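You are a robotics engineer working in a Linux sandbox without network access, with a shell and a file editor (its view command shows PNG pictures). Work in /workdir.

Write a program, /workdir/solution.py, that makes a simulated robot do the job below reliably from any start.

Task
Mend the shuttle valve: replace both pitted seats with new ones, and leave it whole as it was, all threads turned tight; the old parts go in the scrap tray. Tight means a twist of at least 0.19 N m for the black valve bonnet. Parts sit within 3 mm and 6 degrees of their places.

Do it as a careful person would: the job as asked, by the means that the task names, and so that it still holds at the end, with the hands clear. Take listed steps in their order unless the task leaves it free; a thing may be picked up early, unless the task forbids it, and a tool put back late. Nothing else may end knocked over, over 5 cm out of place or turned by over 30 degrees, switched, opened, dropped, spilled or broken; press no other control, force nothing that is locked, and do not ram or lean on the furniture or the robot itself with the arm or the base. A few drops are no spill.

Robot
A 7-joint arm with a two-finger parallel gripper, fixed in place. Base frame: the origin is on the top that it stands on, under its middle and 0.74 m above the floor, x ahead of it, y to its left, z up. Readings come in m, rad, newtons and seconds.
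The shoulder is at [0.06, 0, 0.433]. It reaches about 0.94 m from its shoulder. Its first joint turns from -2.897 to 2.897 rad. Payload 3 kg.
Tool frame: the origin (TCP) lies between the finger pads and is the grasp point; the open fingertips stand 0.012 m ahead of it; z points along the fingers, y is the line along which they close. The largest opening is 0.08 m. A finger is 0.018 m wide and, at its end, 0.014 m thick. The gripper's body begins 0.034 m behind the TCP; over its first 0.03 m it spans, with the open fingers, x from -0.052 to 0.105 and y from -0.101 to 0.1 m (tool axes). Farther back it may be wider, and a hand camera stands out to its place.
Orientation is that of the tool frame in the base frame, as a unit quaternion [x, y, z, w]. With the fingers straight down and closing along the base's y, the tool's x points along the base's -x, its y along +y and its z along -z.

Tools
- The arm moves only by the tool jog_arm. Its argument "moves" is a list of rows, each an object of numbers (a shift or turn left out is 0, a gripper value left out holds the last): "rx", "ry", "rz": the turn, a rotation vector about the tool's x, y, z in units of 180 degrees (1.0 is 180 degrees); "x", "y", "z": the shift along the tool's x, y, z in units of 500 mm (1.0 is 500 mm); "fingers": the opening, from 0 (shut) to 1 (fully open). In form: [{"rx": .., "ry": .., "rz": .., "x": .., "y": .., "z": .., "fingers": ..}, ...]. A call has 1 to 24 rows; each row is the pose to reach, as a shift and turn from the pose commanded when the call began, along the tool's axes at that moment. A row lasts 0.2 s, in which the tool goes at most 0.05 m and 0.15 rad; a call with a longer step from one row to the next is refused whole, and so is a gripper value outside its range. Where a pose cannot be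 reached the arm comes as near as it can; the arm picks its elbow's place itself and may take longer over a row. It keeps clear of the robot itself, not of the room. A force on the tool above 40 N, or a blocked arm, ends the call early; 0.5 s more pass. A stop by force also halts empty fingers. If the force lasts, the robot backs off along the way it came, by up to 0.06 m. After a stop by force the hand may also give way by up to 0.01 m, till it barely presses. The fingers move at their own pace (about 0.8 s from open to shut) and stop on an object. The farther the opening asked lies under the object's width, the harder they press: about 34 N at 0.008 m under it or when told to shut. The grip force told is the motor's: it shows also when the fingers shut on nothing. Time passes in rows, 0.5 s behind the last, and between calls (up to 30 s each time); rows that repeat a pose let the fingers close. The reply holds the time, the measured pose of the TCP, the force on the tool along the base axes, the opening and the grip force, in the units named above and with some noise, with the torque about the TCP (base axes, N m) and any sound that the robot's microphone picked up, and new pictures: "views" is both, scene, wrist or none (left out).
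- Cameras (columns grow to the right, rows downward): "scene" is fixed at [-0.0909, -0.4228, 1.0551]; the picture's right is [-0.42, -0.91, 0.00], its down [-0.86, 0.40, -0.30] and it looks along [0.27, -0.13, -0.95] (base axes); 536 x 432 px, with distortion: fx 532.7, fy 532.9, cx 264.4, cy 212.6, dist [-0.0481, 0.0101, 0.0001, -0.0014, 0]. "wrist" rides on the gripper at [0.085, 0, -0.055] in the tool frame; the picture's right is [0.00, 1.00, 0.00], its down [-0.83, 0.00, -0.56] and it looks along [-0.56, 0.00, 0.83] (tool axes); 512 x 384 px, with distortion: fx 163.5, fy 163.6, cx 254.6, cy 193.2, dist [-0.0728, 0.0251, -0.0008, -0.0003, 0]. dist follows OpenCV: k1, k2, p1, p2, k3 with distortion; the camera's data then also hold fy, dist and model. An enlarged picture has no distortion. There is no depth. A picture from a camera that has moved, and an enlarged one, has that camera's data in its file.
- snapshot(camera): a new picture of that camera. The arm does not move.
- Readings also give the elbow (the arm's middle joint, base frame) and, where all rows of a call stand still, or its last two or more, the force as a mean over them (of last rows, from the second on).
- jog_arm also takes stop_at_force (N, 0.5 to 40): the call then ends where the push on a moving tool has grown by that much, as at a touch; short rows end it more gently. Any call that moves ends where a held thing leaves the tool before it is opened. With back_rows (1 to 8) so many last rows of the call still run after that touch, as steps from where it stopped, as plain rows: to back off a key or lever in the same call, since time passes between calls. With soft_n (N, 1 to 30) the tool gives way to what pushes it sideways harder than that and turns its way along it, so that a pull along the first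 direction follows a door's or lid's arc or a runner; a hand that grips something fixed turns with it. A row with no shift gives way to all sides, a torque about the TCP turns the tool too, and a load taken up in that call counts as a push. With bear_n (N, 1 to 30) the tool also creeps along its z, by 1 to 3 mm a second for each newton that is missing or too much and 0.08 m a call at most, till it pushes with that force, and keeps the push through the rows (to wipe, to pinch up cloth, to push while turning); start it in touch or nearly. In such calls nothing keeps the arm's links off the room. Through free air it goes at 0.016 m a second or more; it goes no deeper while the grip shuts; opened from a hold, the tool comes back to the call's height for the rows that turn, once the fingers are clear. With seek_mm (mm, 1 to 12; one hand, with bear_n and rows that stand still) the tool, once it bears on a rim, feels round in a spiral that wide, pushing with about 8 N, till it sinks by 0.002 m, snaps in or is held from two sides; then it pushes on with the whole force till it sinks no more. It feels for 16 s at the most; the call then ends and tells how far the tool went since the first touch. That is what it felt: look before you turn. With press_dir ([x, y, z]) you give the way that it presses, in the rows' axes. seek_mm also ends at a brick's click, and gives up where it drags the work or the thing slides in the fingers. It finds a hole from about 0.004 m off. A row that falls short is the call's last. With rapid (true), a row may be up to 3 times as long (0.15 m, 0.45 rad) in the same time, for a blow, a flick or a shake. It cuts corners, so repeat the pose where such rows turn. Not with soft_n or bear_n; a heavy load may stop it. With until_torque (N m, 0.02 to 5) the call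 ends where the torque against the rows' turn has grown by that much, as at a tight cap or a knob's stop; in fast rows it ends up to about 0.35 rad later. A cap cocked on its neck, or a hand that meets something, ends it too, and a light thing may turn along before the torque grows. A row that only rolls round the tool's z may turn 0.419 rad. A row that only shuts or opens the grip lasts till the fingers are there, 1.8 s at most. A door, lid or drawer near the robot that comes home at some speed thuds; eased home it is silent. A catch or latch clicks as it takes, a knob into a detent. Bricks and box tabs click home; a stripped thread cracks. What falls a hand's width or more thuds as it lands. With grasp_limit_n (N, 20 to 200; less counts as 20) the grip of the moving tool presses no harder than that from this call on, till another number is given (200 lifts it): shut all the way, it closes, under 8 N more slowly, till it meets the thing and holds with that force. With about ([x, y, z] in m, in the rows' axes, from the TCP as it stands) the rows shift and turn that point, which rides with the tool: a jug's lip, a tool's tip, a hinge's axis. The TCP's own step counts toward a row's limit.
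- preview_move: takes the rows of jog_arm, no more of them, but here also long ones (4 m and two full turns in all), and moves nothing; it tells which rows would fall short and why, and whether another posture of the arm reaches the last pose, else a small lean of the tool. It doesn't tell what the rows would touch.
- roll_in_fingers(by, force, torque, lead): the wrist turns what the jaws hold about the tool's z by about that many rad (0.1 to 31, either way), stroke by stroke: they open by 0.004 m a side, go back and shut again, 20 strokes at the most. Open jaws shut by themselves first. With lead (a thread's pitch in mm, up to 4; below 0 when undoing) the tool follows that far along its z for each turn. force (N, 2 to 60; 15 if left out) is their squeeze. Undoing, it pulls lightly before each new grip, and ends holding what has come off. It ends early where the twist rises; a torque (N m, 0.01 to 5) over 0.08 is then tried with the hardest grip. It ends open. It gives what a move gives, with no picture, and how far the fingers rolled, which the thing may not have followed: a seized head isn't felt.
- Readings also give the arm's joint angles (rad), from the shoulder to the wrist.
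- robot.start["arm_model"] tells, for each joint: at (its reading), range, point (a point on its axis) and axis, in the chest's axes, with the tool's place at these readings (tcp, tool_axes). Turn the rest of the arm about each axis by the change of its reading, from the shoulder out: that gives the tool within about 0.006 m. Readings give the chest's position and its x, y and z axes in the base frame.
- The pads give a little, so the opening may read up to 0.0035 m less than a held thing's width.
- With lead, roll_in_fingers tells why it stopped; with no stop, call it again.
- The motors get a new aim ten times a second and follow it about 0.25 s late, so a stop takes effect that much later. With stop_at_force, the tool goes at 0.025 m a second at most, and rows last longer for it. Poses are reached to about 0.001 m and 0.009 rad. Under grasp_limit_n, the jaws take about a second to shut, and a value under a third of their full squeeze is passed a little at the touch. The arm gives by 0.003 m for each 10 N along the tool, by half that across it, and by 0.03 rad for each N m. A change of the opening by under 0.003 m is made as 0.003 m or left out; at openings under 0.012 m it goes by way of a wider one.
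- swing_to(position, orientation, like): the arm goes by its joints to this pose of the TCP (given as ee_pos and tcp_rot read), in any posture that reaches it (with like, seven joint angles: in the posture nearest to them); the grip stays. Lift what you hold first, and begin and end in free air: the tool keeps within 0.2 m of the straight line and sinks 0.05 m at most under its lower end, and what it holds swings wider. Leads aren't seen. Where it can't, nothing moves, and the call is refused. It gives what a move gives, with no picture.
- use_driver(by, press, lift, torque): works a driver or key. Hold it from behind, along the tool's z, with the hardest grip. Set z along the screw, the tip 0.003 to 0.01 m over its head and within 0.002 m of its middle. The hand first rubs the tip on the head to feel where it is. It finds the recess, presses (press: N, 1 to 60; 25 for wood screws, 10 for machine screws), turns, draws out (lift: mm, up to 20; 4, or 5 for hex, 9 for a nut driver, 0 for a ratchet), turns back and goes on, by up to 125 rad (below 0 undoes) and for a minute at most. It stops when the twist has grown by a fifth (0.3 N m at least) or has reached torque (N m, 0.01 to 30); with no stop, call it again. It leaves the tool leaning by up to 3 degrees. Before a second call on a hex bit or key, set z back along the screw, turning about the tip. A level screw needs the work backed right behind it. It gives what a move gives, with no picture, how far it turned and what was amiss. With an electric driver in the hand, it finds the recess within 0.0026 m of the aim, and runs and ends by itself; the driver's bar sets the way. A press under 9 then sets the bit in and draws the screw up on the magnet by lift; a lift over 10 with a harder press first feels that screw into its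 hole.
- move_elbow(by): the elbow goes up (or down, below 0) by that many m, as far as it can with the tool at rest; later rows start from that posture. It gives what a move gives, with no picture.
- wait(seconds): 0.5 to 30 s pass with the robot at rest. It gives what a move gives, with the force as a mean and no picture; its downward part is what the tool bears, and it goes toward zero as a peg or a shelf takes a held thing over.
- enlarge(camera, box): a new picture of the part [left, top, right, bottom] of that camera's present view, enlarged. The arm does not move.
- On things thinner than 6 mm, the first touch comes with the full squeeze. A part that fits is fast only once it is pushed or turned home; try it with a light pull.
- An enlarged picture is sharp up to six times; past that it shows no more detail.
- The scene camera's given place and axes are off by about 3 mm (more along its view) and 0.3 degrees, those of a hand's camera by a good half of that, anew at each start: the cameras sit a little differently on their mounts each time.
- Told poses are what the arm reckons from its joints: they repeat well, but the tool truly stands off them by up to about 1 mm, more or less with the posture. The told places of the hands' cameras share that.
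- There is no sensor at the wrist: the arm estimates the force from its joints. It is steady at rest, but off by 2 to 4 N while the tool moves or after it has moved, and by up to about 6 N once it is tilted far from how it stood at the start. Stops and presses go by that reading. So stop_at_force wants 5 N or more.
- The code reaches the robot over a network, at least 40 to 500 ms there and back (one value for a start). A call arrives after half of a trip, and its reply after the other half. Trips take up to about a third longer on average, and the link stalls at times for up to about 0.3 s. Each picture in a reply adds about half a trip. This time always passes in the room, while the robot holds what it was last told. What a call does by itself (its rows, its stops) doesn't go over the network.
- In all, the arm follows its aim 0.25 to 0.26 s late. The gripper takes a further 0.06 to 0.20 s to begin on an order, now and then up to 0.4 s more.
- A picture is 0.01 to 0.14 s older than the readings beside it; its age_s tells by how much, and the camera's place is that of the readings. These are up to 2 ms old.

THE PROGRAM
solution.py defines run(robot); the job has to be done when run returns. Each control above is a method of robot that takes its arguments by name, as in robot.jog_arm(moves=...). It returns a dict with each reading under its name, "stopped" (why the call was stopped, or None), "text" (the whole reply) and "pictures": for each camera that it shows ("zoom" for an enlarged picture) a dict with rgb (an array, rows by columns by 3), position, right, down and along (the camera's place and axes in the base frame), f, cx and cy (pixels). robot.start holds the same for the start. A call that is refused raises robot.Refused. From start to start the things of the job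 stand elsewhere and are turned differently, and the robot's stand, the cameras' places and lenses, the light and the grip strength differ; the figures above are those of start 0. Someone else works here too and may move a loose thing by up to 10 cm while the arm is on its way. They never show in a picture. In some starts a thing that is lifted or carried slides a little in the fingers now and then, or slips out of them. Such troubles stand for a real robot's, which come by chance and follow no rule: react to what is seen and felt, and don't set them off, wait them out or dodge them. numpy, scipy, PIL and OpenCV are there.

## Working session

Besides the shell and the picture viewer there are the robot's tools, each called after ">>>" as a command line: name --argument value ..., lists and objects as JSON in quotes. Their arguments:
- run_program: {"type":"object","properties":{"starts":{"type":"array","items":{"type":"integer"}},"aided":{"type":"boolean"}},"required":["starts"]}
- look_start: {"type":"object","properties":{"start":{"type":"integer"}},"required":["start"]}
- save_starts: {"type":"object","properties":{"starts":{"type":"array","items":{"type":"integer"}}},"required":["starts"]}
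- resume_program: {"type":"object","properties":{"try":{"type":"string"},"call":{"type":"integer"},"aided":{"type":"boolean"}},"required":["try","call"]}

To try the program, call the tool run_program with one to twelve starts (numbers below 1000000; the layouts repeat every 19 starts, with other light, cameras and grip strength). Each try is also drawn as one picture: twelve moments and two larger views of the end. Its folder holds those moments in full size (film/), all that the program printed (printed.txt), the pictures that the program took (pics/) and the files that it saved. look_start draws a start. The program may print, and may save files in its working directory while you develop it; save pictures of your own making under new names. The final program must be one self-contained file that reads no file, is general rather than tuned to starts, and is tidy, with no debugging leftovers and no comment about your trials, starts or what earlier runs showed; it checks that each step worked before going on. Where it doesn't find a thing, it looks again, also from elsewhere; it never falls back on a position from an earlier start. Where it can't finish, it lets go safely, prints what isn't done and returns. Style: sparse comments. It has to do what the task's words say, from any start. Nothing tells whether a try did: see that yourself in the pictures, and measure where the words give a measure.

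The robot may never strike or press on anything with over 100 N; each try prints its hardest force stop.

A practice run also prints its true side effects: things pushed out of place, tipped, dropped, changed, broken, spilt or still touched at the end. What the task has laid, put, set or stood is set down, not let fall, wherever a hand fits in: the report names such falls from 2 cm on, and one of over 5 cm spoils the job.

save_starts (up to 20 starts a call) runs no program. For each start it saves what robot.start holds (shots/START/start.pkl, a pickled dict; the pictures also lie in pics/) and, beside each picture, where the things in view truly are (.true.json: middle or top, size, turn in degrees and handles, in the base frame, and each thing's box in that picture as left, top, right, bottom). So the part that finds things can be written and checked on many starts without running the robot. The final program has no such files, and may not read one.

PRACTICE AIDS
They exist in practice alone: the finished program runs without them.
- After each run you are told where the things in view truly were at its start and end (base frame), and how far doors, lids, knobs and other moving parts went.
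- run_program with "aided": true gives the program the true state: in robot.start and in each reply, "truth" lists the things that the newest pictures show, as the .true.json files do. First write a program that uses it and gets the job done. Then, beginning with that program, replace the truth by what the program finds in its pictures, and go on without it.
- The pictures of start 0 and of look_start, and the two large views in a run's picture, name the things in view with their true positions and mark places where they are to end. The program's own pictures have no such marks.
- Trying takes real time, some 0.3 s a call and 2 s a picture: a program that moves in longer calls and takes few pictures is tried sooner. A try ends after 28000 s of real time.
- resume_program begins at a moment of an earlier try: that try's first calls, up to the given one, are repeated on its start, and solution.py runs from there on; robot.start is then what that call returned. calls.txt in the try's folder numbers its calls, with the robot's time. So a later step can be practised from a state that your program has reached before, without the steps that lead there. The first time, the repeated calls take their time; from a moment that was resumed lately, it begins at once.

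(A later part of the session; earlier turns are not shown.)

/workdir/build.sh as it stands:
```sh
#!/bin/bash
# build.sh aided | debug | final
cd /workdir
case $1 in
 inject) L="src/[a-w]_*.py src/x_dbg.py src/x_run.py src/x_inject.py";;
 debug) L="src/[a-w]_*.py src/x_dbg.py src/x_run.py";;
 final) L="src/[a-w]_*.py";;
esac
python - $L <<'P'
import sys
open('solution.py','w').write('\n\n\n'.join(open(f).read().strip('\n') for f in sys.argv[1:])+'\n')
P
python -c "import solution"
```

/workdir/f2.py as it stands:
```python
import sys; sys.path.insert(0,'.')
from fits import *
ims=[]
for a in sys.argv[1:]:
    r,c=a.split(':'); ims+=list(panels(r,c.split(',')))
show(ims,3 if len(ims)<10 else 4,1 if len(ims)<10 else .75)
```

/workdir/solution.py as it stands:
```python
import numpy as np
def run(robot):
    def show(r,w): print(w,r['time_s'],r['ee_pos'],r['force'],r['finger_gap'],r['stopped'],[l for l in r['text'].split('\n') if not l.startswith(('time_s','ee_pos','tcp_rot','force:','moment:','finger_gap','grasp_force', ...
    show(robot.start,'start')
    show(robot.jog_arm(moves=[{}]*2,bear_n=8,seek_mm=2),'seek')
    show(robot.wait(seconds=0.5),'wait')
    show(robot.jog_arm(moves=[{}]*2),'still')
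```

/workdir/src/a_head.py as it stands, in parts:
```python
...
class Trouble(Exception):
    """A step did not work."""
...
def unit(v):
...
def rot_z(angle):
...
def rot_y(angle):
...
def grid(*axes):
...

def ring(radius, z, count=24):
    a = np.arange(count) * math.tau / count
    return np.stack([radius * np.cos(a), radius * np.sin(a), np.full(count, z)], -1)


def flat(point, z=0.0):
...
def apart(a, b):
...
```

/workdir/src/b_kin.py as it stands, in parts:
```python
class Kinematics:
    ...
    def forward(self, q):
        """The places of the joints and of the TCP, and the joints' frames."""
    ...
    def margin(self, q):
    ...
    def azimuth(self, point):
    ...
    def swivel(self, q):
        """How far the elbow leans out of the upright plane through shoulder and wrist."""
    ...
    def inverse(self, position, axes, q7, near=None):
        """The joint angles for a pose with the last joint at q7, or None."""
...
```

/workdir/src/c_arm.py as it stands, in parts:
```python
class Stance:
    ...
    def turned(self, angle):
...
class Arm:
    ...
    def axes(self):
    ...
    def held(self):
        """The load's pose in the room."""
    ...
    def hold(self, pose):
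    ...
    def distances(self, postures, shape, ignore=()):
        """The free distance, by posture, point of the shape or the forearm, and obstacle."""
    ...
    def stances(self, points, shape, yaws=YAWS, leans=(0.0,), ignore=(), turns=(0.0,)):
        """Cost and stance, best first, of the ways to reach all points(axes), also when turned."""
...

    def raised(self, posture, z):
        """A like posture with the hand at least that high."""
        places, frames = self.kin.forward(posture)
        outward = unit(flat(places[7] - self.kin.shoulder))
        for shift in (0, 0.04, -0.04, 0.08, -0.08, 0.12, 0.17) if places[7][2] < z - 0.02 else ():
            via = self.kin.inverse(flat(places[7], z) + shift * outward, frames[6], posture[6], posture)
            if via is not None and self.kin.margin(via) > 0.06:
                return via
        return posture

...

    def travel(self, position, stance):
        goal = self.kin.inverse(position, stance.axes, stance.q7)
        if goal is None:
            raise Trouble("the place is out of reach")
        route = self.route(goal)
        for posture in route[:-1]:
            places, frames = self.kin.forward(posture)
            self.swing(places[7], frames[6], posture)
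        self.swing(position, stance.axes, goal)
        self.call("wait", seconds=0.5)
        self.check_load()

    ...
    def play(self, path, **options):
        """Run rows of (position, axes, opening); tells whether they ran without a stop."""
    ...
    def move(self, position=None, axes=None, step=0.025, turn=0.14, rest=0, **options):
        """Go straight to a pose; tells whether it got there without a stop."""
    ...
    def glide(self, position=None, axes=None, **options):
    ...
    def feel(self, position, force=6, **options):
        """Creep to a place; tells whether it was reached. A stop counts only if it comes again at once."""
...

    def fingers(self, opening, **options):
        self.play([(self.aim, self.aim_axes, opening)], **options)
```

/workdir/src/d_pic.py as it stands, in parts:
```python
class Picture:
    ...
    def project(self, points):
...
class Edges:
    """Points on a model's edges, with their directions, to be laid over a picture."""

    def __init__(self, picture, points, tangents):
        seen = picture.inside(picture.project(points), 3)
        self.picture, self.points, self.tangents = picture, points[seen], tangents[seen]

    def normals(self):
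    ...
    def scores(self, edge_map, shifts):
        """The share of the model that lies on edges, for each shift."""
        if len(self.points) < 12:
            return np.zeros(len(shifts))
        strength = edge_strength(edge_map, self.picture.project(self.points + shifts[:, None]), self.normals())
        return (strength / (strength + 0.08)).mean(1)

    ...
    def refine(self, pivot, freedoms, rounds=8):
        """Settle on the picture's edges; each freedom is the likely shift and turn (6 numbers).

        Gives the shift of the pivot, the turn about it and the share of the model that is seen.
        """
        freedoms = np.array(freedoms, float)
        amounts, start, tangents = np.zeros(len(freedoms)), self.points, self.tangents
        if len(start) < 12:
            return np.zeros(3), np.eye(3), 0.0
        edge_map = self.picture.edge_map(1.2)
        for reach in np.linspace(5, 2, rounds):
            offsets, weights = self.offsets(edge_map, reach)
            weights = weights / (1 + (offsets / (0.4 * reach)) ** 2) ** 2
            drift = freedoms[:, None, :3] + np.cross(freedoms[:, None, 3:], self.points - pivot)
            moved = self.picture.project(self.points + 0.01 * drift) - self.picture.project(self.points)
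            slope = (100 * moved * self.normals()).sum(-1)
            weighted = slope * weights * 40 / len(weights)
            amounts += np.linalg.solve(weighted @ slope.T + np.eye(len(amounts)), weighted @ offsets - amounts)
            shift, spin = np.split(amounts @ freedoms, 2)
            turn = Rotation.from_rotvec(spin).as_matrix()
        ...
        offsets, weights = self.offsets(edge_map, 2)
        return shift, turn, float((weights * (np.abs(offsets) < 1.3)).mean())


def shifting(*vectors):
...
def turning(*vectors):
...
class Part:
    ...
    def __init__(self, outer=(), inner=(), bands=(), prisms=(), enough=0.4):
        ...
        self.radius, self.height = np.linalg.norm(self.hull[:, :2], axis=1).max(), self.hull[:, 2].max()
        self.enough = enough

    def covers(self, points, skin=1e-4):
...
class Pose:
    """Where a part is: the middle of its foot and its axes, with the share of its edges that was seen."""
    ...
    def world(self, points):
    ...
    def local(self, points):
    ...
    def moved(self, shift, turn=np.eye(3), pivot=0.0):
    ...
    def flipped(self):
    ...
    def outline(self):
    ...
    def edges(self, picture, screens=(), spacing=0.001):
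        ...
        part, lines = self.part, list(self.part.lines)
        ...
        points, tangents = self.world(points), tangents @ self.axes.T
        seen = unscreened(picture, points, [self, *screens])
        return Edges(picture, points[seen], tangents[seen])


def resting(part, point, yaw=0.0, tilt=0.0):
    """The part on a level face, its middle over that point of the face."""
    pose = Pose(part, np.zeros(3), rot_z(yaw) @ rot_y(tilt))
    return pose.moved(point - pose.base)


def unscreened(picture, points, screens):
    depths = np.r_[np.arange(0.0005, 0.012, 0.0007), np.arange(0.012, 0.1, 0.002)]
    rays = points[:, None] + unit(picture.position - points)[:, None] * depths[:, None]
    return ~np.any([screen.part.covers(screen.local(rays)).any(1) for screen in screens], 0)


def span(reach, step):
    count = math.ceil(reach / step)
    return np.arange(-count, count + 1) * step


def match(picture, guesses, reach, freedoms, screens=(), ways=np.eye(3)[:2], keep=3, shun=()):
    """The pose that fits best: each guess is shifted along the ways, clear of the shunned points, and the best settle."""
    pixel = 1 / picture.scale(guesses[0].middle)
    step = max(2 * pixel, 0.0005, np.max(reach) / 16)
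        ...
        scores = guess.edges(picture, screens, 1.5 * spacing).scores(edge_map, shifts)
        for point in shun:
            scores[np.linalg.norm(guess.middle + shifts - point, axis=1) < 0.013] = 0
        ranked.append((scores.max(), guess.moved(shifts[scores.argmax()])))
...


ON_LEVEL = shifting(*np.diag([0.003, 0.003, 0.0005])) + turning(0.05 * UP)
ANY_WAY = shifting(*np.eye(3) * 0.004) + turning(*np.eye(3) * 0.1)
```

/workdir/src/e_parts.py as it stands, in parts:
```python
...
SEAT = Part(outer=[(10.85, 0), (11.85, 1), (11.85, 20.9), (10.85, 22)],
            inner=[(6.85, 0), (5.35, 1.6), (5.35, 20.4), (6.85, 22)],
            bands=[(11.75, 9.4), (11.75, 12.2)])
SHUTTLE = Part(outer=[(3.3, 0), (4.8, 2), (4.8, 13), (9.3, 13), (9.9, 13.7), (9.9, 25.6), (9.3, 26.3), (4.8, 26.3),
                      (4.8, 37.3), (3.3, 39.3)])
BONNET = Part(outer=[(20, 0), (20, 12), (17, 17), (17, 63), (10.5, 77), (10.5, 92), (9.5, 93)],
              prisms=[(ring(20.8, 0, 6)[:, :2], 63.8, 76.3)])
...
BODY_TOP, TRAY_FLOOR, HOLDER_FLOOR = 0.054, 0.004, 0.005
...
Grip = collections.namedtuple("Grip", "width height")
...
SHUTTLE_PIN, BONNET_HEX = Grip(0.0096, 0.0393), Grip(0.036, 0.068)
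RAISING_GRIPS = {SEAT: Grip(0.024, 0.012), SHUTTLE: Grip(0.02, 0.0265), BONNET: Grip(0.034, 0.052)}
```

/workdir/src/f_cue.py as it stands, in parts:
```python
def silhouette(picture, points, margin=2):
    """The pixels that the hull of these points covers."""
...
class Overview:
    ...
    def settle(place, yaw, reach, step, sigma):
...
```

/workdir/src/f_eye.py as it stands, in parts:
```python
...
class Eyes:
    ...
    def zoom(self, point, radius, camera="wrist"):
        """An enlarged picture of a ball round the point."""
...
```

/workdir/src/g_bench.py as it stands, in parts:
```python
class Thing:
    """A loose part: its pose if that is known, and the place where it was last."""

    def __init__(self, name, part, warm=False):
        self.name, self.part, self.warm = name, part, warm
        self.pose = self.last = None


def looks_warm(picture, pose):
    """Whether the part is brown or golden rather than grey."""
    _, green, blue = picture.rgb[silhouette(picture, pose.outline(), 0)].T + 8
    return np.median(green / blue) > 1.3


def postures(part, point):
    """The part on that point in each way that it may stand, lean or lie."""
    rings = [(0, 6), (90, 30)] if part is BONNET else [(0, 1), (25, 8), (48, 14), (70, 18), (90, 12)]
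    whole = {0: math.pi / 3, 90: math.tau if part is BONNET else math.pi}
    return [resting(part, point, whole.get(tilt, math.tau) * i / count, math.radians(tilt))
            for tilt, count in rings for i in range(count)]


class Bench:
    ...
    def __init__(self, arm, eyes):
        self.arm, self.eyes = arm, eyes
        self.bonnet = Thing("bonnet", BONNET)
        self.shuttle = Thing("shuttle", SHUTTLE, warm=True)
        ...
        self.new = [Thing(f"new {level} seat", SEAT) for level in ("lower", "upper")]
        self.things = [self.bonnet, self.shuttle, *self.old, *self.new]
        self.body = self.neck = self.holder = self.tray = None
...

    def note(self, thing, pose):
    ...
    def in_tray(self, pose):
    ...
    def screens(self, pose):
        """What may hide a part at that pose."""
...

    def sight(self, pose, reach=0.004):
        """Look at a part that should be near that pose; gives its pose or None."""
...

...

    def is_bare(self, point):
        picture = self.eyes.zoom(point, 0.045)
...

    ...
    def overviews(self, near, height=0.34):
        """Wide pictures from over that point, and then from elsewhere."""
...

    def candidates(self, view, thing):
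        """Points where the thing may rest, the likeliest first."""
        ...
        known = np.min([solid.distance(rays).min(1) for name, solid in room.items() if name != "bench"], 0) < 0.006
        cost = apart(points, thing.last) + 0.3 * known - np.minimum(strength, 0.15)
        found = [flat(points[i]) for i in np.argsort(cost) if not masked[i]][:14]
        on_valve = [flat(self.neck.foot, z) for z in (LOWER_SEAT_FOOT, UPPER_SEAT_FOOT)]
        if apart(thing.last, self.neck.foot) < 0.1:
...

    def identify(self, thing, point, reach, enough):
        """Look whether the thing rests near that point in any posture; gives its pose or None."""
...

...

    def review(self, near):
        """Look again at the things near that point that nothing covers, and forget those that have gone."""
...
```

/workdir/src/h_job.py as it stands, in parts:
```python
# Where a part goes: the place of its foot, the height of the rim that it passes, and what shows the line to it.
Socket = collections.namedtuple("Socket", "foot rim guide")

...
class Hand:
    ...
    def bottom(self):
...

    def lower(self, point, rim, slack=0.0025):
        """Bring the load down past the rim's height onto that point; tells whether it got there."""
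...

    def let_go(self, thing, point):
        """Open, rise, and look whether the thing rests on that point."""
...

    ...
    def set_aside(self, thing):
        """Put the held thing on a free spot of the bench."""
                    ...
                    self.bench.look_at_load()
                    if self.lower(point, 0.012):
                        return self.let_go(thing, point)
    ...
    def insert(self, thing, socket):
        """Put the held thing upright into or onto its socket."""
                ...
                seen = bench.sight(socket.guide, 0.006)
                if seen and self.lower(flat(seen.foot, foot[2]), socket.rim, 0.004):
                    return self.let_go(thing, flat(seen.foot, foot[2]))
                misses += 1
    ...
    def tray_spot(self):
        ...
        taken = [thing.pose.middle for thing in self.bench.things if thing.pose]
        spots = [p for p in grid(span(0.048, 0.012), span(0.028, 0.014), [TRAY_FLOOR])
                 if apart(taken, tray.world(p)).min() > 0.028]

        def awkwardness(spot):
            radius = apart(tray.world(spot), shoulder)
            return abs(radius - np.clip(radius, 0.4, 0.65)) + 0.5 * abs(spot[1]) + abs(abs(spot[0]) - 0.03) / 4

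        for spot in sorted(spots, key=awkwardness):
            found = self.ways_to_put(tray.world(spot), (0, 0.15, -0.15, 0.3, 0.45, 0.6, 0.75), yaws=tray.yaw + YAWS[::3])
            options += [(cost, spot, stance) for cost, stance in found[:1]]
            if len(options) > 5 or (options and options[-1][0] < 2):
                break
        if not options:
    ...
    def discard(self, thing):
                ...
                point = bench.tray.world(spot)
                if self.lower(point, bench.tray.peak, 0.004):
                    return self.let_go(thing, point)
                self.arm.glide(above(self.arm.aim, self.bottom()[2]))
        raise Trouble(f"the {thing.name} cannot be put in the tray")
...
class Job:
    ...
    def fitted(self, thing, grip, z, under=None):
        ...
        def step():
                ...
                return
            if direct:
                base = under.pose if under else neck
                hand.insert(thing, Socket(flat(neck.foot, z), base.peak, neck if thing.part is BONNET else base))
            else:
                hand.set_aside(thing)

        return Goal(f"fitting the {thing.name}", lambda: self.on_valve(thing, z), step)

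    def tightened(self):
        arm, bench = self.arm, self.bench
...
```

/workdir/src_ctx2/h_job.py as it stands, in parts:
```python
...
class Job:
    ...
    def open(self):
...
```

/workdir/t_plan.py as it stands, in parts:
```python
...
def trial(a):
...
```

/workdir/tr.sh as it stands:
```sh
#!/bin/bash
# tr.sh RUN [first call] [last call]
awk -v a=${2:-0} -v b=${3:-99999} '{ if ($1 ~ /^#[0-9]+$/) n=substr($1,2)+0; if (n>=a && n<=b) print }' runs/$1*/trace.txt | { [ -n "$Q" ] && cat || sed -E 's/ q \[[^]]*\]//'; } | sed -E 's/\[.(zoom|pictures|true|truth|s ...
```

View /workdir/v/a.png

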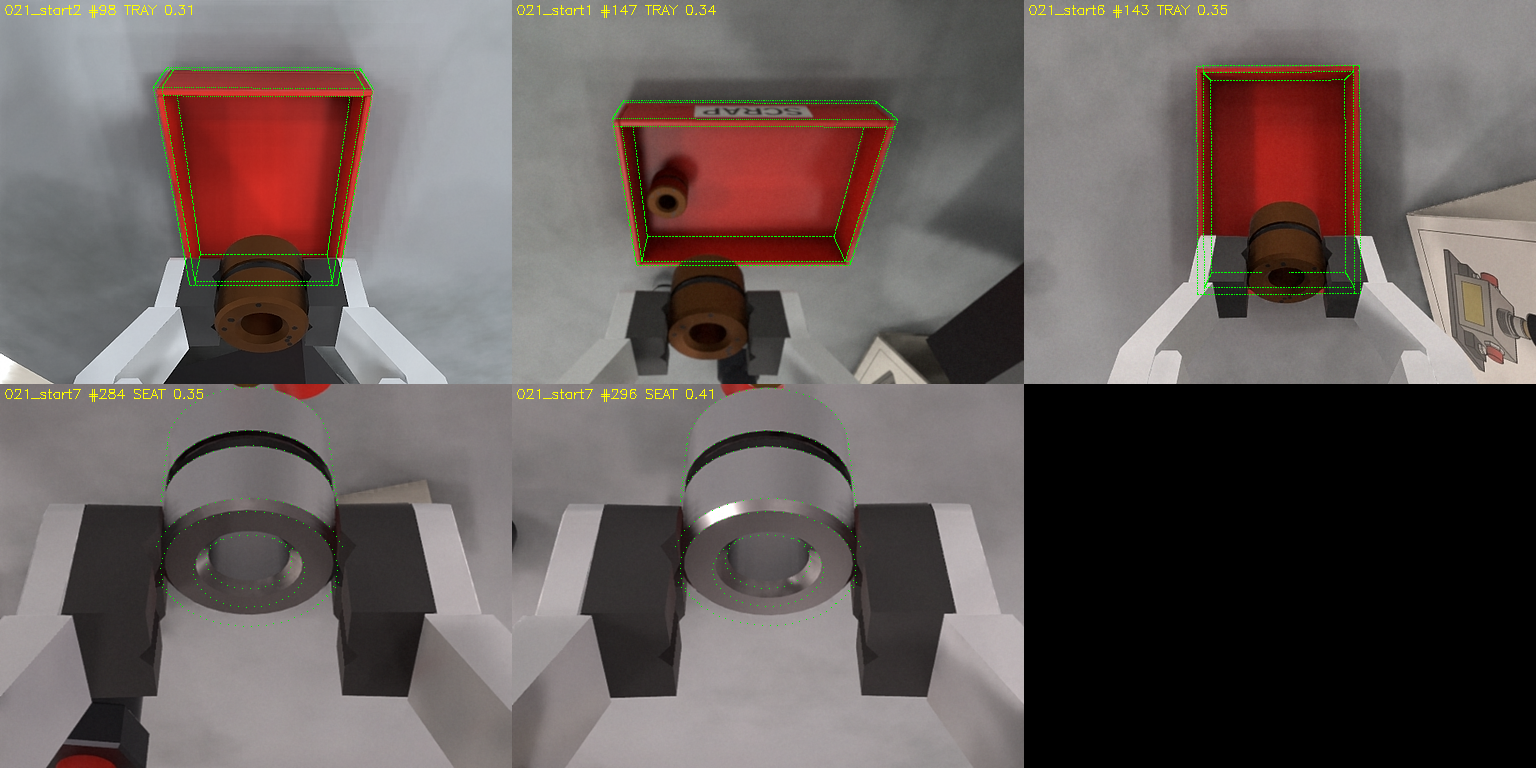

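```bash
cd /workdir && cp -r src src_021 && python - <<'E'
import re
def sub(f,a,b,n=1):
    s=open('src/'+f).read(); assert s.count(a)>=1,(f,a); assert n!=1 or s.count(a)==1,(f,a,s.count(a)); open('src/'+f,'w').write(s.replace(a,b))
def between(f,a,b,new):
    s=open('src/'+f).read(); i=s.index(a); j=s.index(b,i); open('src/'+f,'w').write(s[:i]+new+s[j:])
# ---- pictures
sub('d_pic.py','''    def __init__(self, picture, points, tangents):
        seen = picture.inside(picture.project(points), 3)
        self.picture, self.points, self.tangents = picture, points[seen], tangents[seen]
''','''    def __init__(self, picture, points, tangents, least=12):
        seen = picture.inside(picture.project(points), 3)
        self.picture, self.points, self.tangents = picture, points[seen], tangents[seen]
        self.count = max(len(self.points), least)
''')
sub('d_pic.py','return (strength / (strength + 0.08)).mean(1)','return (strength / (strength + 0.08)).sum(1) / self.count')
sub('d_pic.py','float((weights * (np.abs(offsets) < 1.3)).mean())','weights[np.abs(offsets) < 1.3].sum() / self.count')
sub('d_pic.py','''        seen = unscreened(picture, points, [self, *screens])
        return Edges(picture, points[seen], tangents[seen])
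''','''        facing = unscreened(picture, points, [self])
        points, tangents = points[facing], tangents[facing]
        seen = unscreened(picture, points, screens)
        return Edges(picture, points[seen], tangents[seen], len(points) / 2)
''')
sub('d_pic.py','''    pose = Pose(part, np.zeros(3), rot_z(yaw) @ rot_y(tilt))
''','''    pose = Pose(part, np.zeros(3), rot_z(yaw) @ rot_y(tilt) @ rot_z(math.pi / 2 * (tilt > 0)))
''')
between('d_pic.py','def unscreened','def span','''def unscreened(picture, points, screens):
    sights = picture.position - points
    depths = np.geomspace(0.0005, np.linalg.norm(sights, axis=1).min(), 70)
    return ~buried(points[:, None] + unit(sights)[:, None] * depths[:, None], screens).any(1)


def buried(points, poses, skin=1e-4):
    inside = np.zeros(points.shape[:-1], bool)
    for pose in poses:
        inside |= pose.part.covers(pose.local(points), skin)
    return inside


''')
sub('d_pic.py','''        for point in shun:
''','''        scores[buried(guess.middle + shifts, screens, 0.002)] = 0
        for point in shun:
''')
sub('e_parts.py','BONNET: Grip(0.034, 0.052)','BONNET: Grip(0.038, 0.07)')
# ---- bench
between('g_bench.py','class Thing','def postures','''class Thing:
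    """A loose part: its pose if that is known, and the place where it was last."""

    def __init__(self, name, part, colour):
        self.name, self.part, self.colour = name, part, colour
        self.pose = self.last = None


def colour_name(picture, pose):
    def colour(points):
        pixels = picture.rgb[silhouette(picture, points, 0)]
        return np.median(pixels, 0) + 8 if len(pixels) else np.ones(3)

    red, green, blue = colour(pose.outline())
    if pose.part is BONNET:
        cap = colour(pose.world(np.vstack([ring(0.008, 0.085), ring(0.008, 0.093)])))
        return "black and red" if cap[0] > 1.5 * max(cap[1], red) else "other"
    return "brown" if green > 1.3 * blue else "grey"


''')
between('g_bench.py','        self.bonnet = Thing','        self.things','''        self.bonnet = Thing("bonnet", BONNET, "black and red")
        self.shuttle = Thing("shuttle", SHUTTLE, "brown")
        self.old = [Thing(f"old {level} seat", SEAT, "brown") for level in ("lower", "upper")]
        self.new = [Thing(f"new {level} seat", SEAT, "grey") for level in ("lower", "upper")]
''')
between('g_bench.py','    def sight(','    def is_bare','''    def settle(self, picture, pose, reach):
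        """The pose that fits best near this one, turned about the upright."""
        step = min(0.0025 / apart(pose.outline(), pose.middle).max(), 0.11)
        turns = span(0.45 if pose.part is BONNET or pose.askew else 0.2 * bool(pose.part.prisms), step)
        freedoms = ANY_WAY if pose.askew else ON_LEVEL
        return match(picture, [pose.turned(a) for a in turns], reach, freedoms, self.screens(pose))

    def sight(self, pose, reach=0.004):
        """Look at a part that should be near that pose; gives its pose or None."""
        found = self.settle(self.eyes.zoom(pose.middle, pose.part.size + reach + 0.006), pose, reach)
        return found if found.support > pose.part.enough else None

    def look_at_load(self):
        """Measure how the held part sits in the fingers; it may have slid or tipped."""
        arm = self.arm
        pose, (x, y, z) = arm.held.moved(-0.005 * UP), arm.axes.T
        picture = self.eyes.zoom(pose.middle, pose.part.size + 0.015)
        freedoms = shifting(0.001 * x, 0.0004 * y, 0.002 * z) + turning(0.03 * y, 0.005 * x, 0.005 * z)
        for reach, turns in ((0.016, span(0.4, 0.1)), (0.003, span(0.06, 0.03))):
            guesses = [pose.moved(0.0, Rotation.from_rotvec(a * y).as_matrix(), pose.middle) for a in turns]
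            pose = match(picture, guesses, reach, freedoms, [self.eyes.fingers()], ways=(x, z))
        if pose.support > pose.part.enough:
            arm.hold(pose)

''')
sub('d_pic.py','''        self.enough = enough
''','''        self.size, self.enough = max(self.radius, self.height / 2.2), enough
''')
sub('g_bench.py','def candidates(self, view, thing):','def candidates(self, view, thing, refuted):')
sub('g_bench.py','''        cost = apart(points, thing.last) + 0.3 * known - np.minimum(strength, 0.15)
''','''        cost = apart(points, thing.last) + 0.3 * known - np.minimum(strength, 0.15)
        cost += 0.4 * sum(apart(points, point) < 0.03 for point in refuted)
''')
between('g_bench.py','    def identify','    def review','''    def identify(self, thing, point, reach):
        """Look whether the thing rests near that point in any posture; gives its pose or None."""
        part = thing.part
        guesses = postures(part, point)
        picture = self.eyes.zoom(guesses[0].middle, reach + 0.6 * part.height + 0.004)
        others = [other.pose.middle for other in self.things if other.pose]
        pose = match(picture, guesses, reach, ANY_WAY, self.screens(guesses[0]), keep=8, shun=others)
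        if pose.tilt > math.pi / 2 and part is not BONNET:
            pose = pose.flipped()
        if not pose.askew:
            pose = resting(part, pose.base, pose.yaw)
        pose = self.landed(self.settle(picture, self.landed(pose, picture), 0.004), picture)
        free = all(np.linalg.norm(pose.middle - middle) > 0.012 for middle in others)
        free = free and not buried(pose.outline(), self.screens(pose), 0.0035).any()
        return pose if free and pose.support > 0.45 and colour_name(picture, pose) == thing.colour else None

    def landed(self, pose, picture):
        """The pose, moved along the line of sight onto the bench or the tray's floor if it is that low."""
        ray, level = pose.middle - picture.position, TRAY_FLOOR * self.in_tray(pose)
        return pose.moved(ray * (level - pose.base[2]) / ray[2]) if pose.base[2] < level + 0.005 else pose

    def search(self, thing):
        """Find a thing whose place is not known: first from high up, then from close by."""
        arm, refuted = self.arm, []
        arm.fingers(FULL_OPEN)
        for view in self.overviews(thing.last):
            looks = (self.identify(thing, point, 0.05 if thing.part is BONNET or point[2] > 0 else 0.02)
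                     for point in self.candidates(view, thing, refuted))
            pose = next(filter(None, looks), None)
            if not pose:
                continue
            refuted.append(pose.middle)
            hover = flat(pose.middle, max(pose.peak + 0.08, 0.13))
            for _, stance in arm.stances(lambda axes: [hover], arm.shape(), leans=(0, 0.3))[:1]:
                arm.travel(hover, stance)
                pose = self.identify(thing, pose.base, 0.012)
            if pose:
                return self.note(thing, pose)
        raise Trouble(f"the {thing.name} is not to be seen")

''')
# ---- arm
between('c_arm.py','    def raised','    def travel','''    def ladder(self, posture):
        """Like postures, each with the hand higher, up to a plain one over the same part of the bench."""
        rungs = [posture]
        while True:
            places, frames = self.kin.forward(rungs[-1])
            outward = unit(flat(places[7] - self.kin.shoulder))
            options = [self.kin.inverse(places[7] + 0.06 * UP + shift * outward, frames[6], rungs[-1][6] + roll, rungs[-1])
                       for shift in (0, 0.03, -0.03) for roll in (0, 0.2, -0.2)]
            options = [q for q in options if q is not None and self.kin.margin(q) > 0.1]
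            if places[7][2] > 0.36 or not options:
                return rungs + [np.array([self.kin.azimuth(places[7]), 0.05, 0, 1.75, 0, 1.34, rungs[-1][6]])]
            rungs.append(min(options, key=lambda q: np.abs(q - rungs[-1]).sum()))

    def route(self, goal):
        """The postures of the shortest way to the goal by straight joint moves, clear of the room."""
        start, shape = self.joints, self.shape()
        ends = self.distances([start, goal], shape).min((0, 1))

        def clear(a, b, room):
            wanted = np.minimum(ends - 0.005, room)
            wanted[0] = min(ends[0] - 0.02, CARRY_HEIGHT - 0.01)
            path = np.linspace(a, b, 3 + int(np.abs(b - a).max() / 0.04))
            return (self.distances(path, shape).min((0, 1)) >= wanted).all()

        def length(way):
            return (1 + np.abs(np.diff(way, axis=0)).max(1)).sum()

        for room in (0.035, 0.02, 0.01):
            ways = [[start]]
            for node in [goal] if clear(start, goal, room) else self.ladder(start)[1:] + self.ladder(goal)[::-1]:
                longer = sorted(([*way, node] for way in ways), key=length)
                ways += itertools.islice((way for way in longer if clear(*way[-2:], room)), 1)
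            if ways[-1][-1] is goal:
                legs = zip(ways[-1], ways[-1][1:])
                return np.vstack([np.linspace(a, b, 2 + int(np.abs(b - a)[:6].max() / 1.1))[1:] for a, b in legs])
        raise Trouble("there is no clear way for the arm")

''')
sub('c_arm.py','''    def fingers(self, opening, **options):
        self.play([(self.aim, self.aim_axes, opening)], **options)''','''    def seek(self):
        """Bear down lightly and feel round till the load sinks into its hole."""
        down = (-UP @ self.aim_axes).tolist()
        self.play([(self.aim, self.aim_axes, self.opening)] * 2, bear_n=8, seek_mm=2, press_dir=down)
        self.aim, self.aim_axes = self.position, self.axes

    def fingers(self, opening, **options):
        if options or opening != self.opening:
            self.play([(self.aim, self.aim_axes, opening)], **options)''')
# ---- job
between('h_job.py','    def lower','    def let_go','''    def lower(self, point, rim, slack=0.004, seek=False):
        """Bring the load down past the rim's height onto that point; tells whether it got there."""
        arm = self.arm
        arm.glide(arm.aim + flat(point, rim + 0.008) - self.bottom(), step=0.012)
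        goal = arm.aim + point - self.bottom()
        if arm.feel(goal + 0.0025 * UP, step=0.002):
            arm.move(goal - 0.0003 * UP, step=0.0007, stop_at_force=6)
        elif seek and point[2] + 0.002 < self.bottom()[2] < rim + 0.002:
            arm.seek()
        return self.bottom()[2] < point[2] + slack

''')
sub('h_job.py','if self.lower(point, 0.012):','if self.lower(point, 0.012, 0.0025):')
sub('h_job.py','''                if seen and self.lower(flat(seen.foot, foot[2]), socket.rim, 0.004):
''','''                if seen and self.lower(flat(seen.foot, foot[2] + socket.drop), socket.rim, seek=True):
''')
sub('h_job.py','''# Where a part goes: the place of its foot, the height of the rim that it passes, and what shows the line to it.
Socket = collections.namedtuple("Socket", "foot rim guide")''','''# Where a part goes: the place of its foot, the height of the rim that it passes, what shows the line to it,
# and how far it settles by its own weight.
Socket = collections.namedtuple("Socket", "foot rim guide drop", defaults=[0.0])''')
sub('h_job.py','''            if direct:
                base = under.pose if under else neck
                hand.insert(thing, Socket(flat(neck.foot, z), base.peak, neck if thing.part is BONNET else base))
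            else:
                hand.set_aside(thing)
''','''            base = under.pose if under else neck
            if not direct:
                hand.set_aside(thing)
            elif thing.part is BONNET:
                hand.insert(thing, Socket(flat(neck.foot, z), base.peak, neck, drop=0.002))
            else:
                hand.insert(thing, Socket(flat(neck.foot, z), base.peak, base))
''')
sub('h_job.py','''        spots = [p for p in grid(span(0.048, 0.012), span(0.028, 0.014), [TRAY_FLOOR])
''','''        spots = [p for p in grid(span(0.048, 0.012), span(0.028, 0.014), [TRAY_FLOOR, TRAY_FLOOR + 0.012])
''')
sub('h_job.py','''abs(abs(spot[0]) - 0.03) / 4
''','''abs(abs(spot[0]) - 0.03) / 4 + 50 * spot[2]
''')
sub('h_job.py','''            options += [(cost, spot, stance) for cost, stance in found[:1]]
            if len(options) > 5 or (options and options[-1][0] < 2):
''','''            if options and spot[2] > options[0][1][2]:
                break
            options += [(cost, spot, stance) for cost, stance in found[:1]]
            if len(options) > 5 or (options and options[-1][0] < 2):
''')
sub('h_job.py','''                if self.lower(point, bench.tray.peak, 0.004):
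                    return self.let_go(thing, point)
''','''                if self.lower(point, bench.tray.peak):
                    return self.let_go(thing, flat(point, TRAY_FLOOR))
''')
E
export OMP_NUM_THREADS=1 OPENBLAS_NUM_THREADS=1; time python t_plan.py
```

```text
12 0 FAIL fitting the new lower seat: there is no clear way for the arm  130 14 
18 of 19 max time 14
real	0m58.800s
user	1m50.638s
sys	0m0.252s
```

```bash
cd /workdir && export OMP_NUM_THREADS=1 OPENBLAS_NUM_THREADS=1 && python t_why.py 12:0
```

```text
 start [-1.45  0.84  0.    1.58 -0.    0.73  0.47] [ 0.14 -0.69  0.15] 
 goal  [-0.99  0.23  0.13  2.89 -1.01  0.04 -0.13] [ 0.31 -0.17  0.13]
    leaflet -0.062 t 16 pt 34 / 173 ends [149.72  99.44]
^ 12:0
```

```bash
cd /workdir && export OMP_NUM_THREADS=1 OPENBLAS_NUM_THREADS=1 && cat > t_why.py <<'E'
from t_plan import *
np.set_printoptions(precision=2,suppress=True,linewidth=200)
ro=Arm.route
def route(self,goal):
    try: return ro(self,goal)
    except Trouble:
        sh=self.shape(); names=list(self.room); N=self.ladder(self.joints)+self.ladder(goal)[::-1]
        for a,b in zip(N,N[1:]+N[-1:]):
            D=self.distances(np.linspace(a,b,20),sh).min((0,1)); i=D[1:].argmin()+1
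            print(a,self.kin.forward(a)[0][7],'bench %.3f'%D[0],names[i],'%.3f'%D[i])
        raise SystemExit
Arm.route=route
for a in sys.argv[1:]:
    k,s=map(int,a.split(':'))
    try: print(trial((k,s)))
    except SystemExit: print('^',a)
E
python t_why.py 12:0
```

```text
[-1.45  0.84  0.    1.58 -0.    0.73  0.47] [ 0.14 -0.69  0.15] bench 0.123 neck 0.056
[-1.45  0.72  0.    1.6  -0.    0.82  0.47] [ 0.14 -0.69  0.21] bench 0.183 neck 0.116
[-1.45  0.63  0.    1.6  -0.    0.92  0.47] [ 0.14 -0.69  0.27] bench 0.243 neck 0.176
[-1.45  0.55  0.    1.56 -0.    1.03  0.47] [ 0.14 -0.69  0.33] bench 0.303 leaflet 0.234
[-1.45  0.49  0.    1.49 -0.    1.16  0.47] [ 0.14 -0.69  0.39] bench 0.363 mast 0.219
[-1.45  0.05  0.    1.75  0.    1.34  0.47] [ 0.13 -0.58  0.53] bench 0.508 mast 0.219
[-0.6   0.05  0.    1.75  0.    1.34 -0.13] [ 0.54 -0.33  0.53] bench 0.199 leaflet -0.009
[-2.47  1.08  1.99  2.57 -0.97  1.37 -0.13] [ 0.38 -0.22  0.37] bench 0.290 leaflet 0.078
[-2.46  0.97  1.84  2.64 -1.04  1.17 -0.13] [ 0.38 -0.22  0.31] bench 0.230 leaflet 0.040
[-2.51  0.78  1.73  2.76 -1.09  0.91 -0.13] [ 0.36 -0.2   0.25] bench 0.170 leaflet 0.050
[-2.38  0.46  1.5   2.85 -1.09  0.52 -0.13] [ 0.33 -0.19  0.19] bench 0.101 stand 0.057
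[-0.99  0.23  0.13  2.89 -1.01  0.04 -0.13] [ 0.31 -0.17  0.13] bench 0.110 stand 0.061
^ 12:0
```

```bash
cd /workdir && export OMP_NUM_THREADS=1 OPENBLAS_NUM_THREADS=1 && cat > ed.py <<'E'
def sub(f,a,b):
    s=open('src/'+f).read(); assert s.count(a)==1,(f,a,s.count(a)); open('src/'+f,'w').write(s.replace(a,b))
def between(f,a,b,new):
    s=open('src/'+f).read(); i=s.index(a); j=s.index(b,i) if b else len(s); open('src/'+f,'w').write(s[:i]+new+s[j:])
E
python - <<'E'
from ed import *
sub('c_arm.py','for roll in (0, 0.2, -0.2)]','for roll in span(0.9, 0.3)]')
sub('c_arm.py','key=lambda q: np.abs(q - rungs[-1]).sum()))','key=lambda q: np.abs(q - rungs[-1]).sum() + 8 * self.kin.swivel(q)))')
s=open('src/d_pic.py').read(); i=s.index('def span'); j=s.index('def match'); sp=s[i:j]; open('src/d_pic.py','w').write(s[:i]+s[j:])
sub('a_head.py','def ring(',sp+'def ring(')
E
python t_plan.py; (time python t_plan.py 7 13) > /tmp/drops.txt 2>&1; cat /tmp/drops.txt | cut -c1-200
```

```text
19 of 19 max time 12
0 11 FAIL fitting the shuttle: the hand cannot get at the shuttle shuttle at [-0.26 -0.01] r=0.44 126 15 
4 4811 FAIL fitting the shuttle: the hand cannot get at the shuttle shuttle at [-0.3   0.07] r=0.58 126 12 
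11 13209 FAIL putting the old upper seat in the tray: the hand cannot get at the old upper seat old upper seat at [ 0.01 -0.12] r=0.30 66 9 
12 14410 FAIL fitting the new upper seat: there is no clear way for the arm new upper seat at [-0.33  0.11] r=0.40 173 13 
13 15610 ok new upper seat at [ 0.08 -0.12] r=0.19 248 14 ['fitting the new upper seat: there is no free place for the new upper seat']
17 20407 ok shuttle at [-0.21 -0.19] r=0.49 204 13 ['fitting the shuttle: there is no free place for the shuttle']
110 of 114 max time 16

real	6m23.239s
user	12m32.721s
sys	0m0.332s
```

```bash
cd /workdir && ./build.sh debug
```

```text
(no output)
```

>>> run_program --starts '[9,10,11,12,13,14,15,16,17,18]' --aided true

```text
start 9: the program ran to its end; ended at 1039 s after 680 calls; force stops 0; side effects: none; picture: runs/023_start9/film.png
truly, at the start (base frame, m): new seat middle [0.381, 0.327, 0.011], turned -176.0 degrees; new seat middle [0.682, 0.424, 0.011], turned -125.0 degrees; black valve bonnet middle [0.392, 0.117, 0.099], turned -135.0 degrees; red bonnet cap middle [0.392, 0.117, 0.139], turned -135.0 degrees; scrap tray top [0.825, 0.298, 0.004], turned -143.0 degrees
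truly, at the end (base frame, m): new seat middle [0.381, 0.327, 0.011], turned -176.0 degrees; brass shuttle middle [0.392, 0.117, 0.087], turned -135.0 degrees; new seat middle [0.682, 0.424, 0.011], turned -125.0 degrees; black valve bonnet middle [0.56, 0.38, 0.044], turned 10.0 degrees; red bonnet cap middle [0.56, 0.38, 0.085], turned 10.0 degrees; pitted seat middle [0.392, 0.117, 0.069], turned -135.0 degrees; pitted seat middle [0.392, 0.117, 0.104], turned -136.0 degrees; scrap tray top [0.825, 0.298, 0.004], turned -143.0 degrees
!! search bonnet the bonnet is not to be seen # 198
found bonnet [393.0, 117.0, 100.0] tilt 0 # 210
found old upper seat [852.0, 369.0, 12.0] tilt 90 # 258
found bonnet [392.0, 117.0, 101.0] tilt 0 # 291
found bonnet [393.0, 117.0, 100.0] tilt 0 # 303
found bonnet [392.0, 116.0, 101.0] tilt 0 # 336
!! pick old upper seat the hand cannot get at the old upper seat # 384
!! search shuttle the shuttle is not to be seen # 533
!! search shuttle the shuttle is not to be seen # 679
Not done, from putting the old upper seat in the tray on: the shuttle is not to be seen.

start 10: the program ran to its end; ended at 1202 s after 628 calls; force stops 0; side effects: none; picture: runs/023_start10/film.png
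truly, at the start (base frame, m): new seat middle [0.269, -0.248, 0.011], turned 151.0 degrees; new seat middle [0.049, -0.535, 0.011], turned -91.0 degrees; black valve bonnet middle [0.145, -0.69, 0.099], turned -90.0 degrees; red bonnet cap middle [0.145, -0.69, 0.139], turned -90.0 degrees; scrap tray top [0.014, -0.369, 0.004], turned -48.0 degrees; scrap tray middle [0.014, -0.369, 0.014], turned -48.0 degrees
truly, at the end (base frame, m): new seat middle [0.269, -0.248, 0.011], turned 151.0 degrees; new seat middle [0.049, -0.535, 0.011], turned -91.0 degrees; black valve bonnet middle [0.145, -0.69, 0.099], turned -90.0 degrees; red bonnet cap middle [0.145, -0.69, 0.139], turned -90.0 degrees; scrap tray top [0.014, -0.369, 0.004], turned -48.0 degrees; shuttle valve leaflet middle [0.518, -0.519, 0.133], turned -106.0 degrees
!! search bonnet the bonnet is not to be seen # 204
found bonnet [146.0, -691.0, 101.0] tilt 0 # 274
!! search old upper seat the old upper seat is not to be seen # 443
found bonnet [145.0, -690.0, 101.0] tilt 0 # 462
!! search old upper seat the old upper seat is not to be seen # 627
Not done, from taking the bonnet off on: the old upper seat is not to be seen.

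start 11: the program ran to its end; ended at 942 s after 542 calls; force stops 0; side effects: none; picture: runs/023_start11/film.png
truly, at the start (base frame, m): new seat middle [0.221, 0.702, 0.011], turned -95.0 degrees; new seat middle [0.252, 0.52, 0.011], turned -175.0 degrees; black valve bonnet middle [0.145, 0.31, 0.099], turned -90.0 degrees; red bonnet cap middle [0.145, 0.31, 0.139], turned -90.0 degrees
truly, at the end (base frame, m): new seat middle [0.221, 0.702, 0.011], turned -95.0 degrees; new seat middle [0.252, 0.52, 0.011], turned -175.0 degrees; black valve bonnet middle [0.145, 0.31, 0.099], turned -90.0 degrees; red bonnet cap middle [0.145, 0.31, 0.139], turned -90.0 degrees; scrap tray top [0.014, 0.585, 0.004], turned 177.0 degrees; scrap tray middle [0.014, 0.585, 0.014], turned 177.0 degrees
!! search bonnet the bonnet is not to be seen # 203
!! search bonnet the bonnet is not to be seen # 371
!! search bonnet the bonnet is not to be seen # 540
Not done, from taking the bonnet off on: the bonnet is not to be seen.

start 12: the program ran to its end; ended at 1175 s after 561 calls; force stops 0; side effects: none; picture: runs/023_start12/film.png
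truly, at the start (base frame, m): new seat middle [0.087, -0.573, 0.011], turned 55.0 degrees; new seat middle [0.19, -0.36, 0.011], turned -102.0 degrees; black valve bonnet middle [0.145, -0.69, 0.099], turned -90.0 degrees; red bonnet cap middle [0.145, -0.69, 0.139], turned -90.0 degrees; scrap tray top [0.273, -0.154, 0.004], turned -74.0 degrees
truly, at the end (base frame, m): new seat middle [0.087, -0.573, 0.011], turned 55.0 degrees; brass shuttle middle [0.146, -0.69, 0.087], turned -90.0 degrees; new seat middle [0.19, -0.36, 0.011], turned -102.0 degrees; black valve bonnet middle [0.06, -0.37, 0.044], turned 10.0 degrees; red bonnet cap middle [0.06, -0.37, 0.085], turned 10.0 degrees; pitted seat middle [0.145, -0.689, 0.069], turned -95.0 degrees; pitted seat middle [0.145, -0.69, 0.104], turned -90.0 degrees; scrap tray top [0.273, -0.154, 0.004], turned -74.0 degrees; shuttle valve leaflet middle [0.403, -0.585, 0.133], turned -69.0 degrees
found old upper seat [145.0, -704.0, 72.0] tilt 90 # 154
!! search old upper seat the old upper seat is not to be seen # 289
!! search shuttle the shuttle is not to be seen # 418
!! search shuttle the shuttle is not to be seen # 560
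Not done, from putting the old upper seat in the tray on: the shuttle is not to be seen.

start 13: the program ran to its end; ended at 1106 s after 645 calls; force stops 0; side effects: none; picture: runs/023_start13/film.png
truly, at the start (base frame, m): new seat middle [0.323, -0.552, 0.011], turned 151.0 degrees; new seat middle [0.323, -0.366, 0.011], turned 147.0 degrees; black valve bonnet middle [0.152, -0.286, 0.099], turned 135.0 degrees; red bonnet cap middle [0.152, -0.286, 0.139], turned 135.0 degrees; scrap tray top [0.4, -0.725, 0.004], turned 159.0 degrees
truly, at the end (base frame, m): new seat middle [0.323, -0.552, 0.011], turned 151.0 degrees; new seat middle [0.323, -0.366, 0.011], turned 147.0 degrees; black valve bonnet middle [0.152, -0.286, 0.099], turned 135.0 degrees; red bonnet cap middle [0.152, -0.286, 0.139], turned 135.0 degrees; scrap tray top [0.4, -0.725, 0.004], turned 159.0 degrees; shuttle valve leaflet middle [0.0, -0.58, 0.133], turned 154.0 degrees
!! search bonnet the bonnet is not to be seen # 207
!! search bonnet the bonnet is not to be seen # 378
found bonnet [152.0, -286.0, 100.0] tilt 0 # 477
!! search old upper seat the old upper seat is not to be seen # 643
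Not done, from taking the bonnet off on: the old upper seat is not to be seen.

start 14: the program ran to its end; ended at 965 s after 562 calls; force stops 0; side effects: none; picture: runs/023_start14/film.png
truly, at the start (base frame, m): new seat middle [0.184, -0.65, 0.011], turned 109.0 degrees; new seat middle [0.042, -0.531, 0.011], turned -123.0 degrees; black valve bonnet middle [0.308, -0.668, 0.099], turned -45.0 degrees; red bonnet cap middle [0.308, -0.668, 0.139], turned -45.0 degrees; scrap tray top [0.219, -0.418, 0.004], turned 83.0 degrees; shuttle valve leaflet middle [0.497, -0.287, 0.133], turned -52.0 degrees; scrap tray middle [0.219, -0.418, 0.014], turned 83.0 degrees
truly, at the end (base frame, m): new seat middle [0.184, -0.65, 0.011], turned 109.0 degrees; new seat middle [0.042, -0.531, 0.011], turned -123.0 degrees; black valve bonnet middle [0.308, -0.668, 0.099], turned -45.0 degrees; red bonnet cap middle [0.308, -0.668, 0.139], turned -45.0 degrees; scrap tray top [0.219, -0.418, 0.004], turned 83.0 degrees; scrap tray middle [0.219, -0.418, 0.014], turned 83.0 degrees; shuttle valve leaflet middle [0.497, -0.287, 0.133], turned -52.0 degrees
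!! search bonnet the bonnet is not to be seen # 198
found bonnet [307.0, -669.0, 102.0] tilt 0 # 218
!! search old upper seat the old upper seat is not to be seen # 381
found bonnet [307.0, -669.0, 102.0] tilt 0 # 401
!! search old upper seat the old upper seat is not to be seen # 561
Not done, from taking the bonnet off on: the old upper seat is not to be seen.

start 15: the program ran to its end; ended at 1135 s after 538 calls; force stops 0; side effects: none; picture: runs/023_start15/film.png
truly, at the start (base frame, m): new seat middle [0.295, 0.168, 0.011], turned -159.0 degrees; new seat middle [0.273, 0.227, 0.011], turned 29.0 degrees; black valve bonnet middle [0.527, 0.449, 0.099], turned 45.0 degrees; red bonnet cap middle [0.527, 0.449, 0.139], turned 45.0 degrees; scrap tray top [0.501, 0.192, 0.004], turned 111.0 degrees; scrap tray middle [0.501, 0.192, 0.014], turned 111.0 degrees
truly, at the end (base frame, m): new seat middle [0.295, 0.168, 0.011], turned -159.0 degrees; new seat middle [0.273, 0.227, 0.011], turned 29.0 degrees; black valve bonnet middle [0.527, 0.449, 0.099], turned 45.0 degrees; red bonnet cap middle [0.527, 0.449, 0.139], turned 45.0 degrees; scrap tray top [0.501, 0.192, 0.004], turned 111.0 degrees; shuttle valve leaflet middle [0.204, 0.534, 0.133], turned 53.0 degrees
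!! search bonnet the bonnet is not to be seen # 212
!! search bonnet the bonnet is not to be seen # 376
!! search bonnet the bonnet is not to be seen # 537
Not done, from taking the bonnet off on: the bonnet is not to be seen.

start 16: the program ran to its end; ended at 1103 s after 561 calls; force stops 0; side effects: none; picture: runs/023_start16/film.png
truly, at the start (base frame, m): new seat middle [0.125, 0.788, 0.011], turned -47.0 degrees; new seat middle [0.18, 0.487, 0.011], turned -22.0 degrees; black valve bonnet middle [0.145, 0.36, 0.099], turned -90.0 degrees; red bonnet cap middle [0.145, 0.36, 0.139], turned -90.0 degrees; scrap tray top [0.298, 0.634, 0.004], turned -174.0 degrees
truly, at the end (base frame, m): new seat middle [0.125, 0.788, 0.011], turned -47.0 degrees; new seat middle [0.18, 0.487, 0.011], turned -22.0 degrees; black valve bonnet middle [0.145, 0.36, 0.099], turned -90.0 degrees; red bonnet cap middle [0.145, 0.36, 0.139], turned -90.0 degrees; scrap tray top [0.298, 0.634, 0.004], turned -174.0 degrees
!! search bonnet the bonnet is not to be seen # 209
!! search bonnet the bonnet is not to be seen # 386
!! search bonnet the bonnet is not to be seen # 560
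Not done, from taking the bonnet off on: the bonnet is not to be seen.

start 17: the program ran to its end; ended at 1042 s after 625 calls; force stops 0; side effects: none; picture: runs/023_start17/film.png
truly, at the start (base frame, m): new seat middle [0.182, -0.468, 0.011], turned -46.0 degrees; new seat middle [0.109, -0.263, 0.011], turned -24.0 degrees; black valve bonnet middle [0.145, -0.69, 0.099], turned -90.0 degrees; red bonnet cap middle [0.145, -0.69, 0.139], turned -90.0 degrees; scrap tray top [0.21, -0.304, 0.004], turned -89.0 degrees
truly, at the end (base frame, m): new seat middle [0.182, -0.468, 0.011], turned -46.0 degrees; new seat middle [0.109, -0.263, 0.011], turned -24.0 degrees; black valve bonnet middle [0.145, -0.69, 0.099], turned -90.0 degrees; red bonnet cap middle [0.145, -0.69, 0.139], turned -90.0 degrees; scrap tray top [0.21, -0.304, 0.004], turned -89.0 degrees; shuttle valve leaflet middle [0.462, -0.602, 0.133], turned -87.0 degrees
!! search bonnet the bonnet is not to be seen # 208
found bonnet [145.0, -691.0, 100.0] tilt 0 # 241
!! search old upper seat the old upper seat is not to be seen # 409
found bonnet [147.0, -691.0, 101.0] tilt 0 # 456
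!! search old upper seat the old upper seat is not to be seen # 624
Not done, from taking the bonnet off on: the old upper seat is not to be seen.

start 18: the program ran to its end; ended at 967 s after 540 calls; force stops 0; side effects: none; picture: runs/023_start18/film.png
truly, at the start (base frame, m): new seat middle [0.4, 0.52, 0.011], turned 32.0 degrees; new seat middle [0.197, 0.761, 0.011], turned 106.0 degrees; black valve bonnet middle [0.195, 0.36, 0.099], turned -90.0 degrees; red bonnet cap middle [0.195, 0.36, 0.139], turned -90.0 degrees; scrap tray top [0.058, 0.604, 0.004], turned 139.0 degrees
truly, at the end (base frame, m): new seat middle [0.4, 0.52, 0.011], turned 32.0 degrees; new seat middle [0.197, 0.761, 0.011], turned 106.0 degrees; black valve bonnet middle [0.195, 0.36, 0.099], turned -90.0 degrees; red bonnet cap middle [0.195, 0.36, 0.139], turned -90.0 degrees; scrap tray top [0.058, 0.604, 0.004], turned 139.0 degrees; scrap tray middle [0.058, 0.604, 0.014], turned 139.0 degrees
!! search bonnet the bonnet is not to be seen # 197
!! search bonnet the bonnet is not to be seen # 373
!! search bonnet the bonnet is not to be seen # 539
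Not done, from taking the bonnet off on: the bonnet is not to be seen.
```

```bash
cd /workdir && ./tr.sh 023_start11 33 46 | grep -v wait; python f2.py 023_start11:$(./tr.sh 023_start11 30 50 | awk '/== reach/{f=1} f&&/wait/{print substr($1,2)+1; exit}')
```

```text
 #33 swing [0.3204,0.5369,0.3621] F [1.7,0.5,3.1] g 0.0561  
 REFUSED swing_to it found no way there; nothing moved
 #34 jog_a [0.3211,0.4773,0.3604] F [-0.8,1.2,2.3] g 0.0561  
 #35 jog_a [0.2978,0.4216,0.323] F [0.6,1.5,1.5] g 0.0561  
 #36 jog_a [0.2404,0.3686,0.2639] F [0.7,1.9,1.1] g 0.0561  
 #37 jog_a [0.1452,0.3102,0.2069] F [0.9,-0.5,1.1] g 0.0561  
 match BONNET sup 0.36 foot [145.1,312.2,53.9] d [0.6,1.6,0.1] tilt 0.0 yaw -90.6 g/b 1.00 
== search bonnet
 #40 jog_a [0.1454,0.3103,0.207] F [1.7,-0.5,2.0] g 0.08  
 #41 swing [0.1653,0.3862,0.3403] F [0.4,-0.8,0.4] g 0.08  
 match BONNET sup 0.25 foot [141.0,354.3,57.8] d [-2.5,44.3,26.3] tilt 1.4 yaw 39.6 g/b 1.03 ANY
 match BONNET sup 0.26 foot [142.9,355.5,57.3] d [0.8,0.6,-0.0] tilt 0.0 yaw 20.4 g/b 1.03 
 match BONNET sup 0.23 foot [145.8,359.4,-0.3] d [3.2,47.1,26.2] tilt 1.1 yaw 22.3 g/b 1.03 ANY
 match BONNET sup 0.28 foot [144.1,361.2,0.0] d [-2.2,2.6,0.0] tilt 0.0 yaw 28.8 g/b 1.02 
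 match BONNET sup 0.24 foot [125.2,268.7,-0.4] d [-34.9,-21.0,26.1] tilt 1.2 yaw 28.0 g/b 1.01 ANY
 match BONNET sup 0.21 foot [126.7,268.7,-0.0] d [0.6,0.0,-0.0] tilt 0.0 yaw 27.9 g/b 1.01 
 match BONNET sup 0.34 foot [90.4,361.6,22.5] d [1.8,-7.7,0.4] tilt 92.7 yaw 0.2 g/b 1.01 ANY
 match BONNET sup 0.37 foot [90.1,361.4,23.6] d [-0.3,-0.0,0.8] tilt 94.0 yaw 0.5 g/b 1.01 
 match BONNET sup 0.49 foot [144.3,311.1,92.6] d [-0.2,-0.0,26.1] tilt 0.7 yaw 47.0 g/b 1.04 ANY
 match BONNET sup 0.48 foot [144.6,310.8,92.3] d [0.2,0.2,0.0] tilt 0.0 yaw 40.6 g/b 1.04 
```

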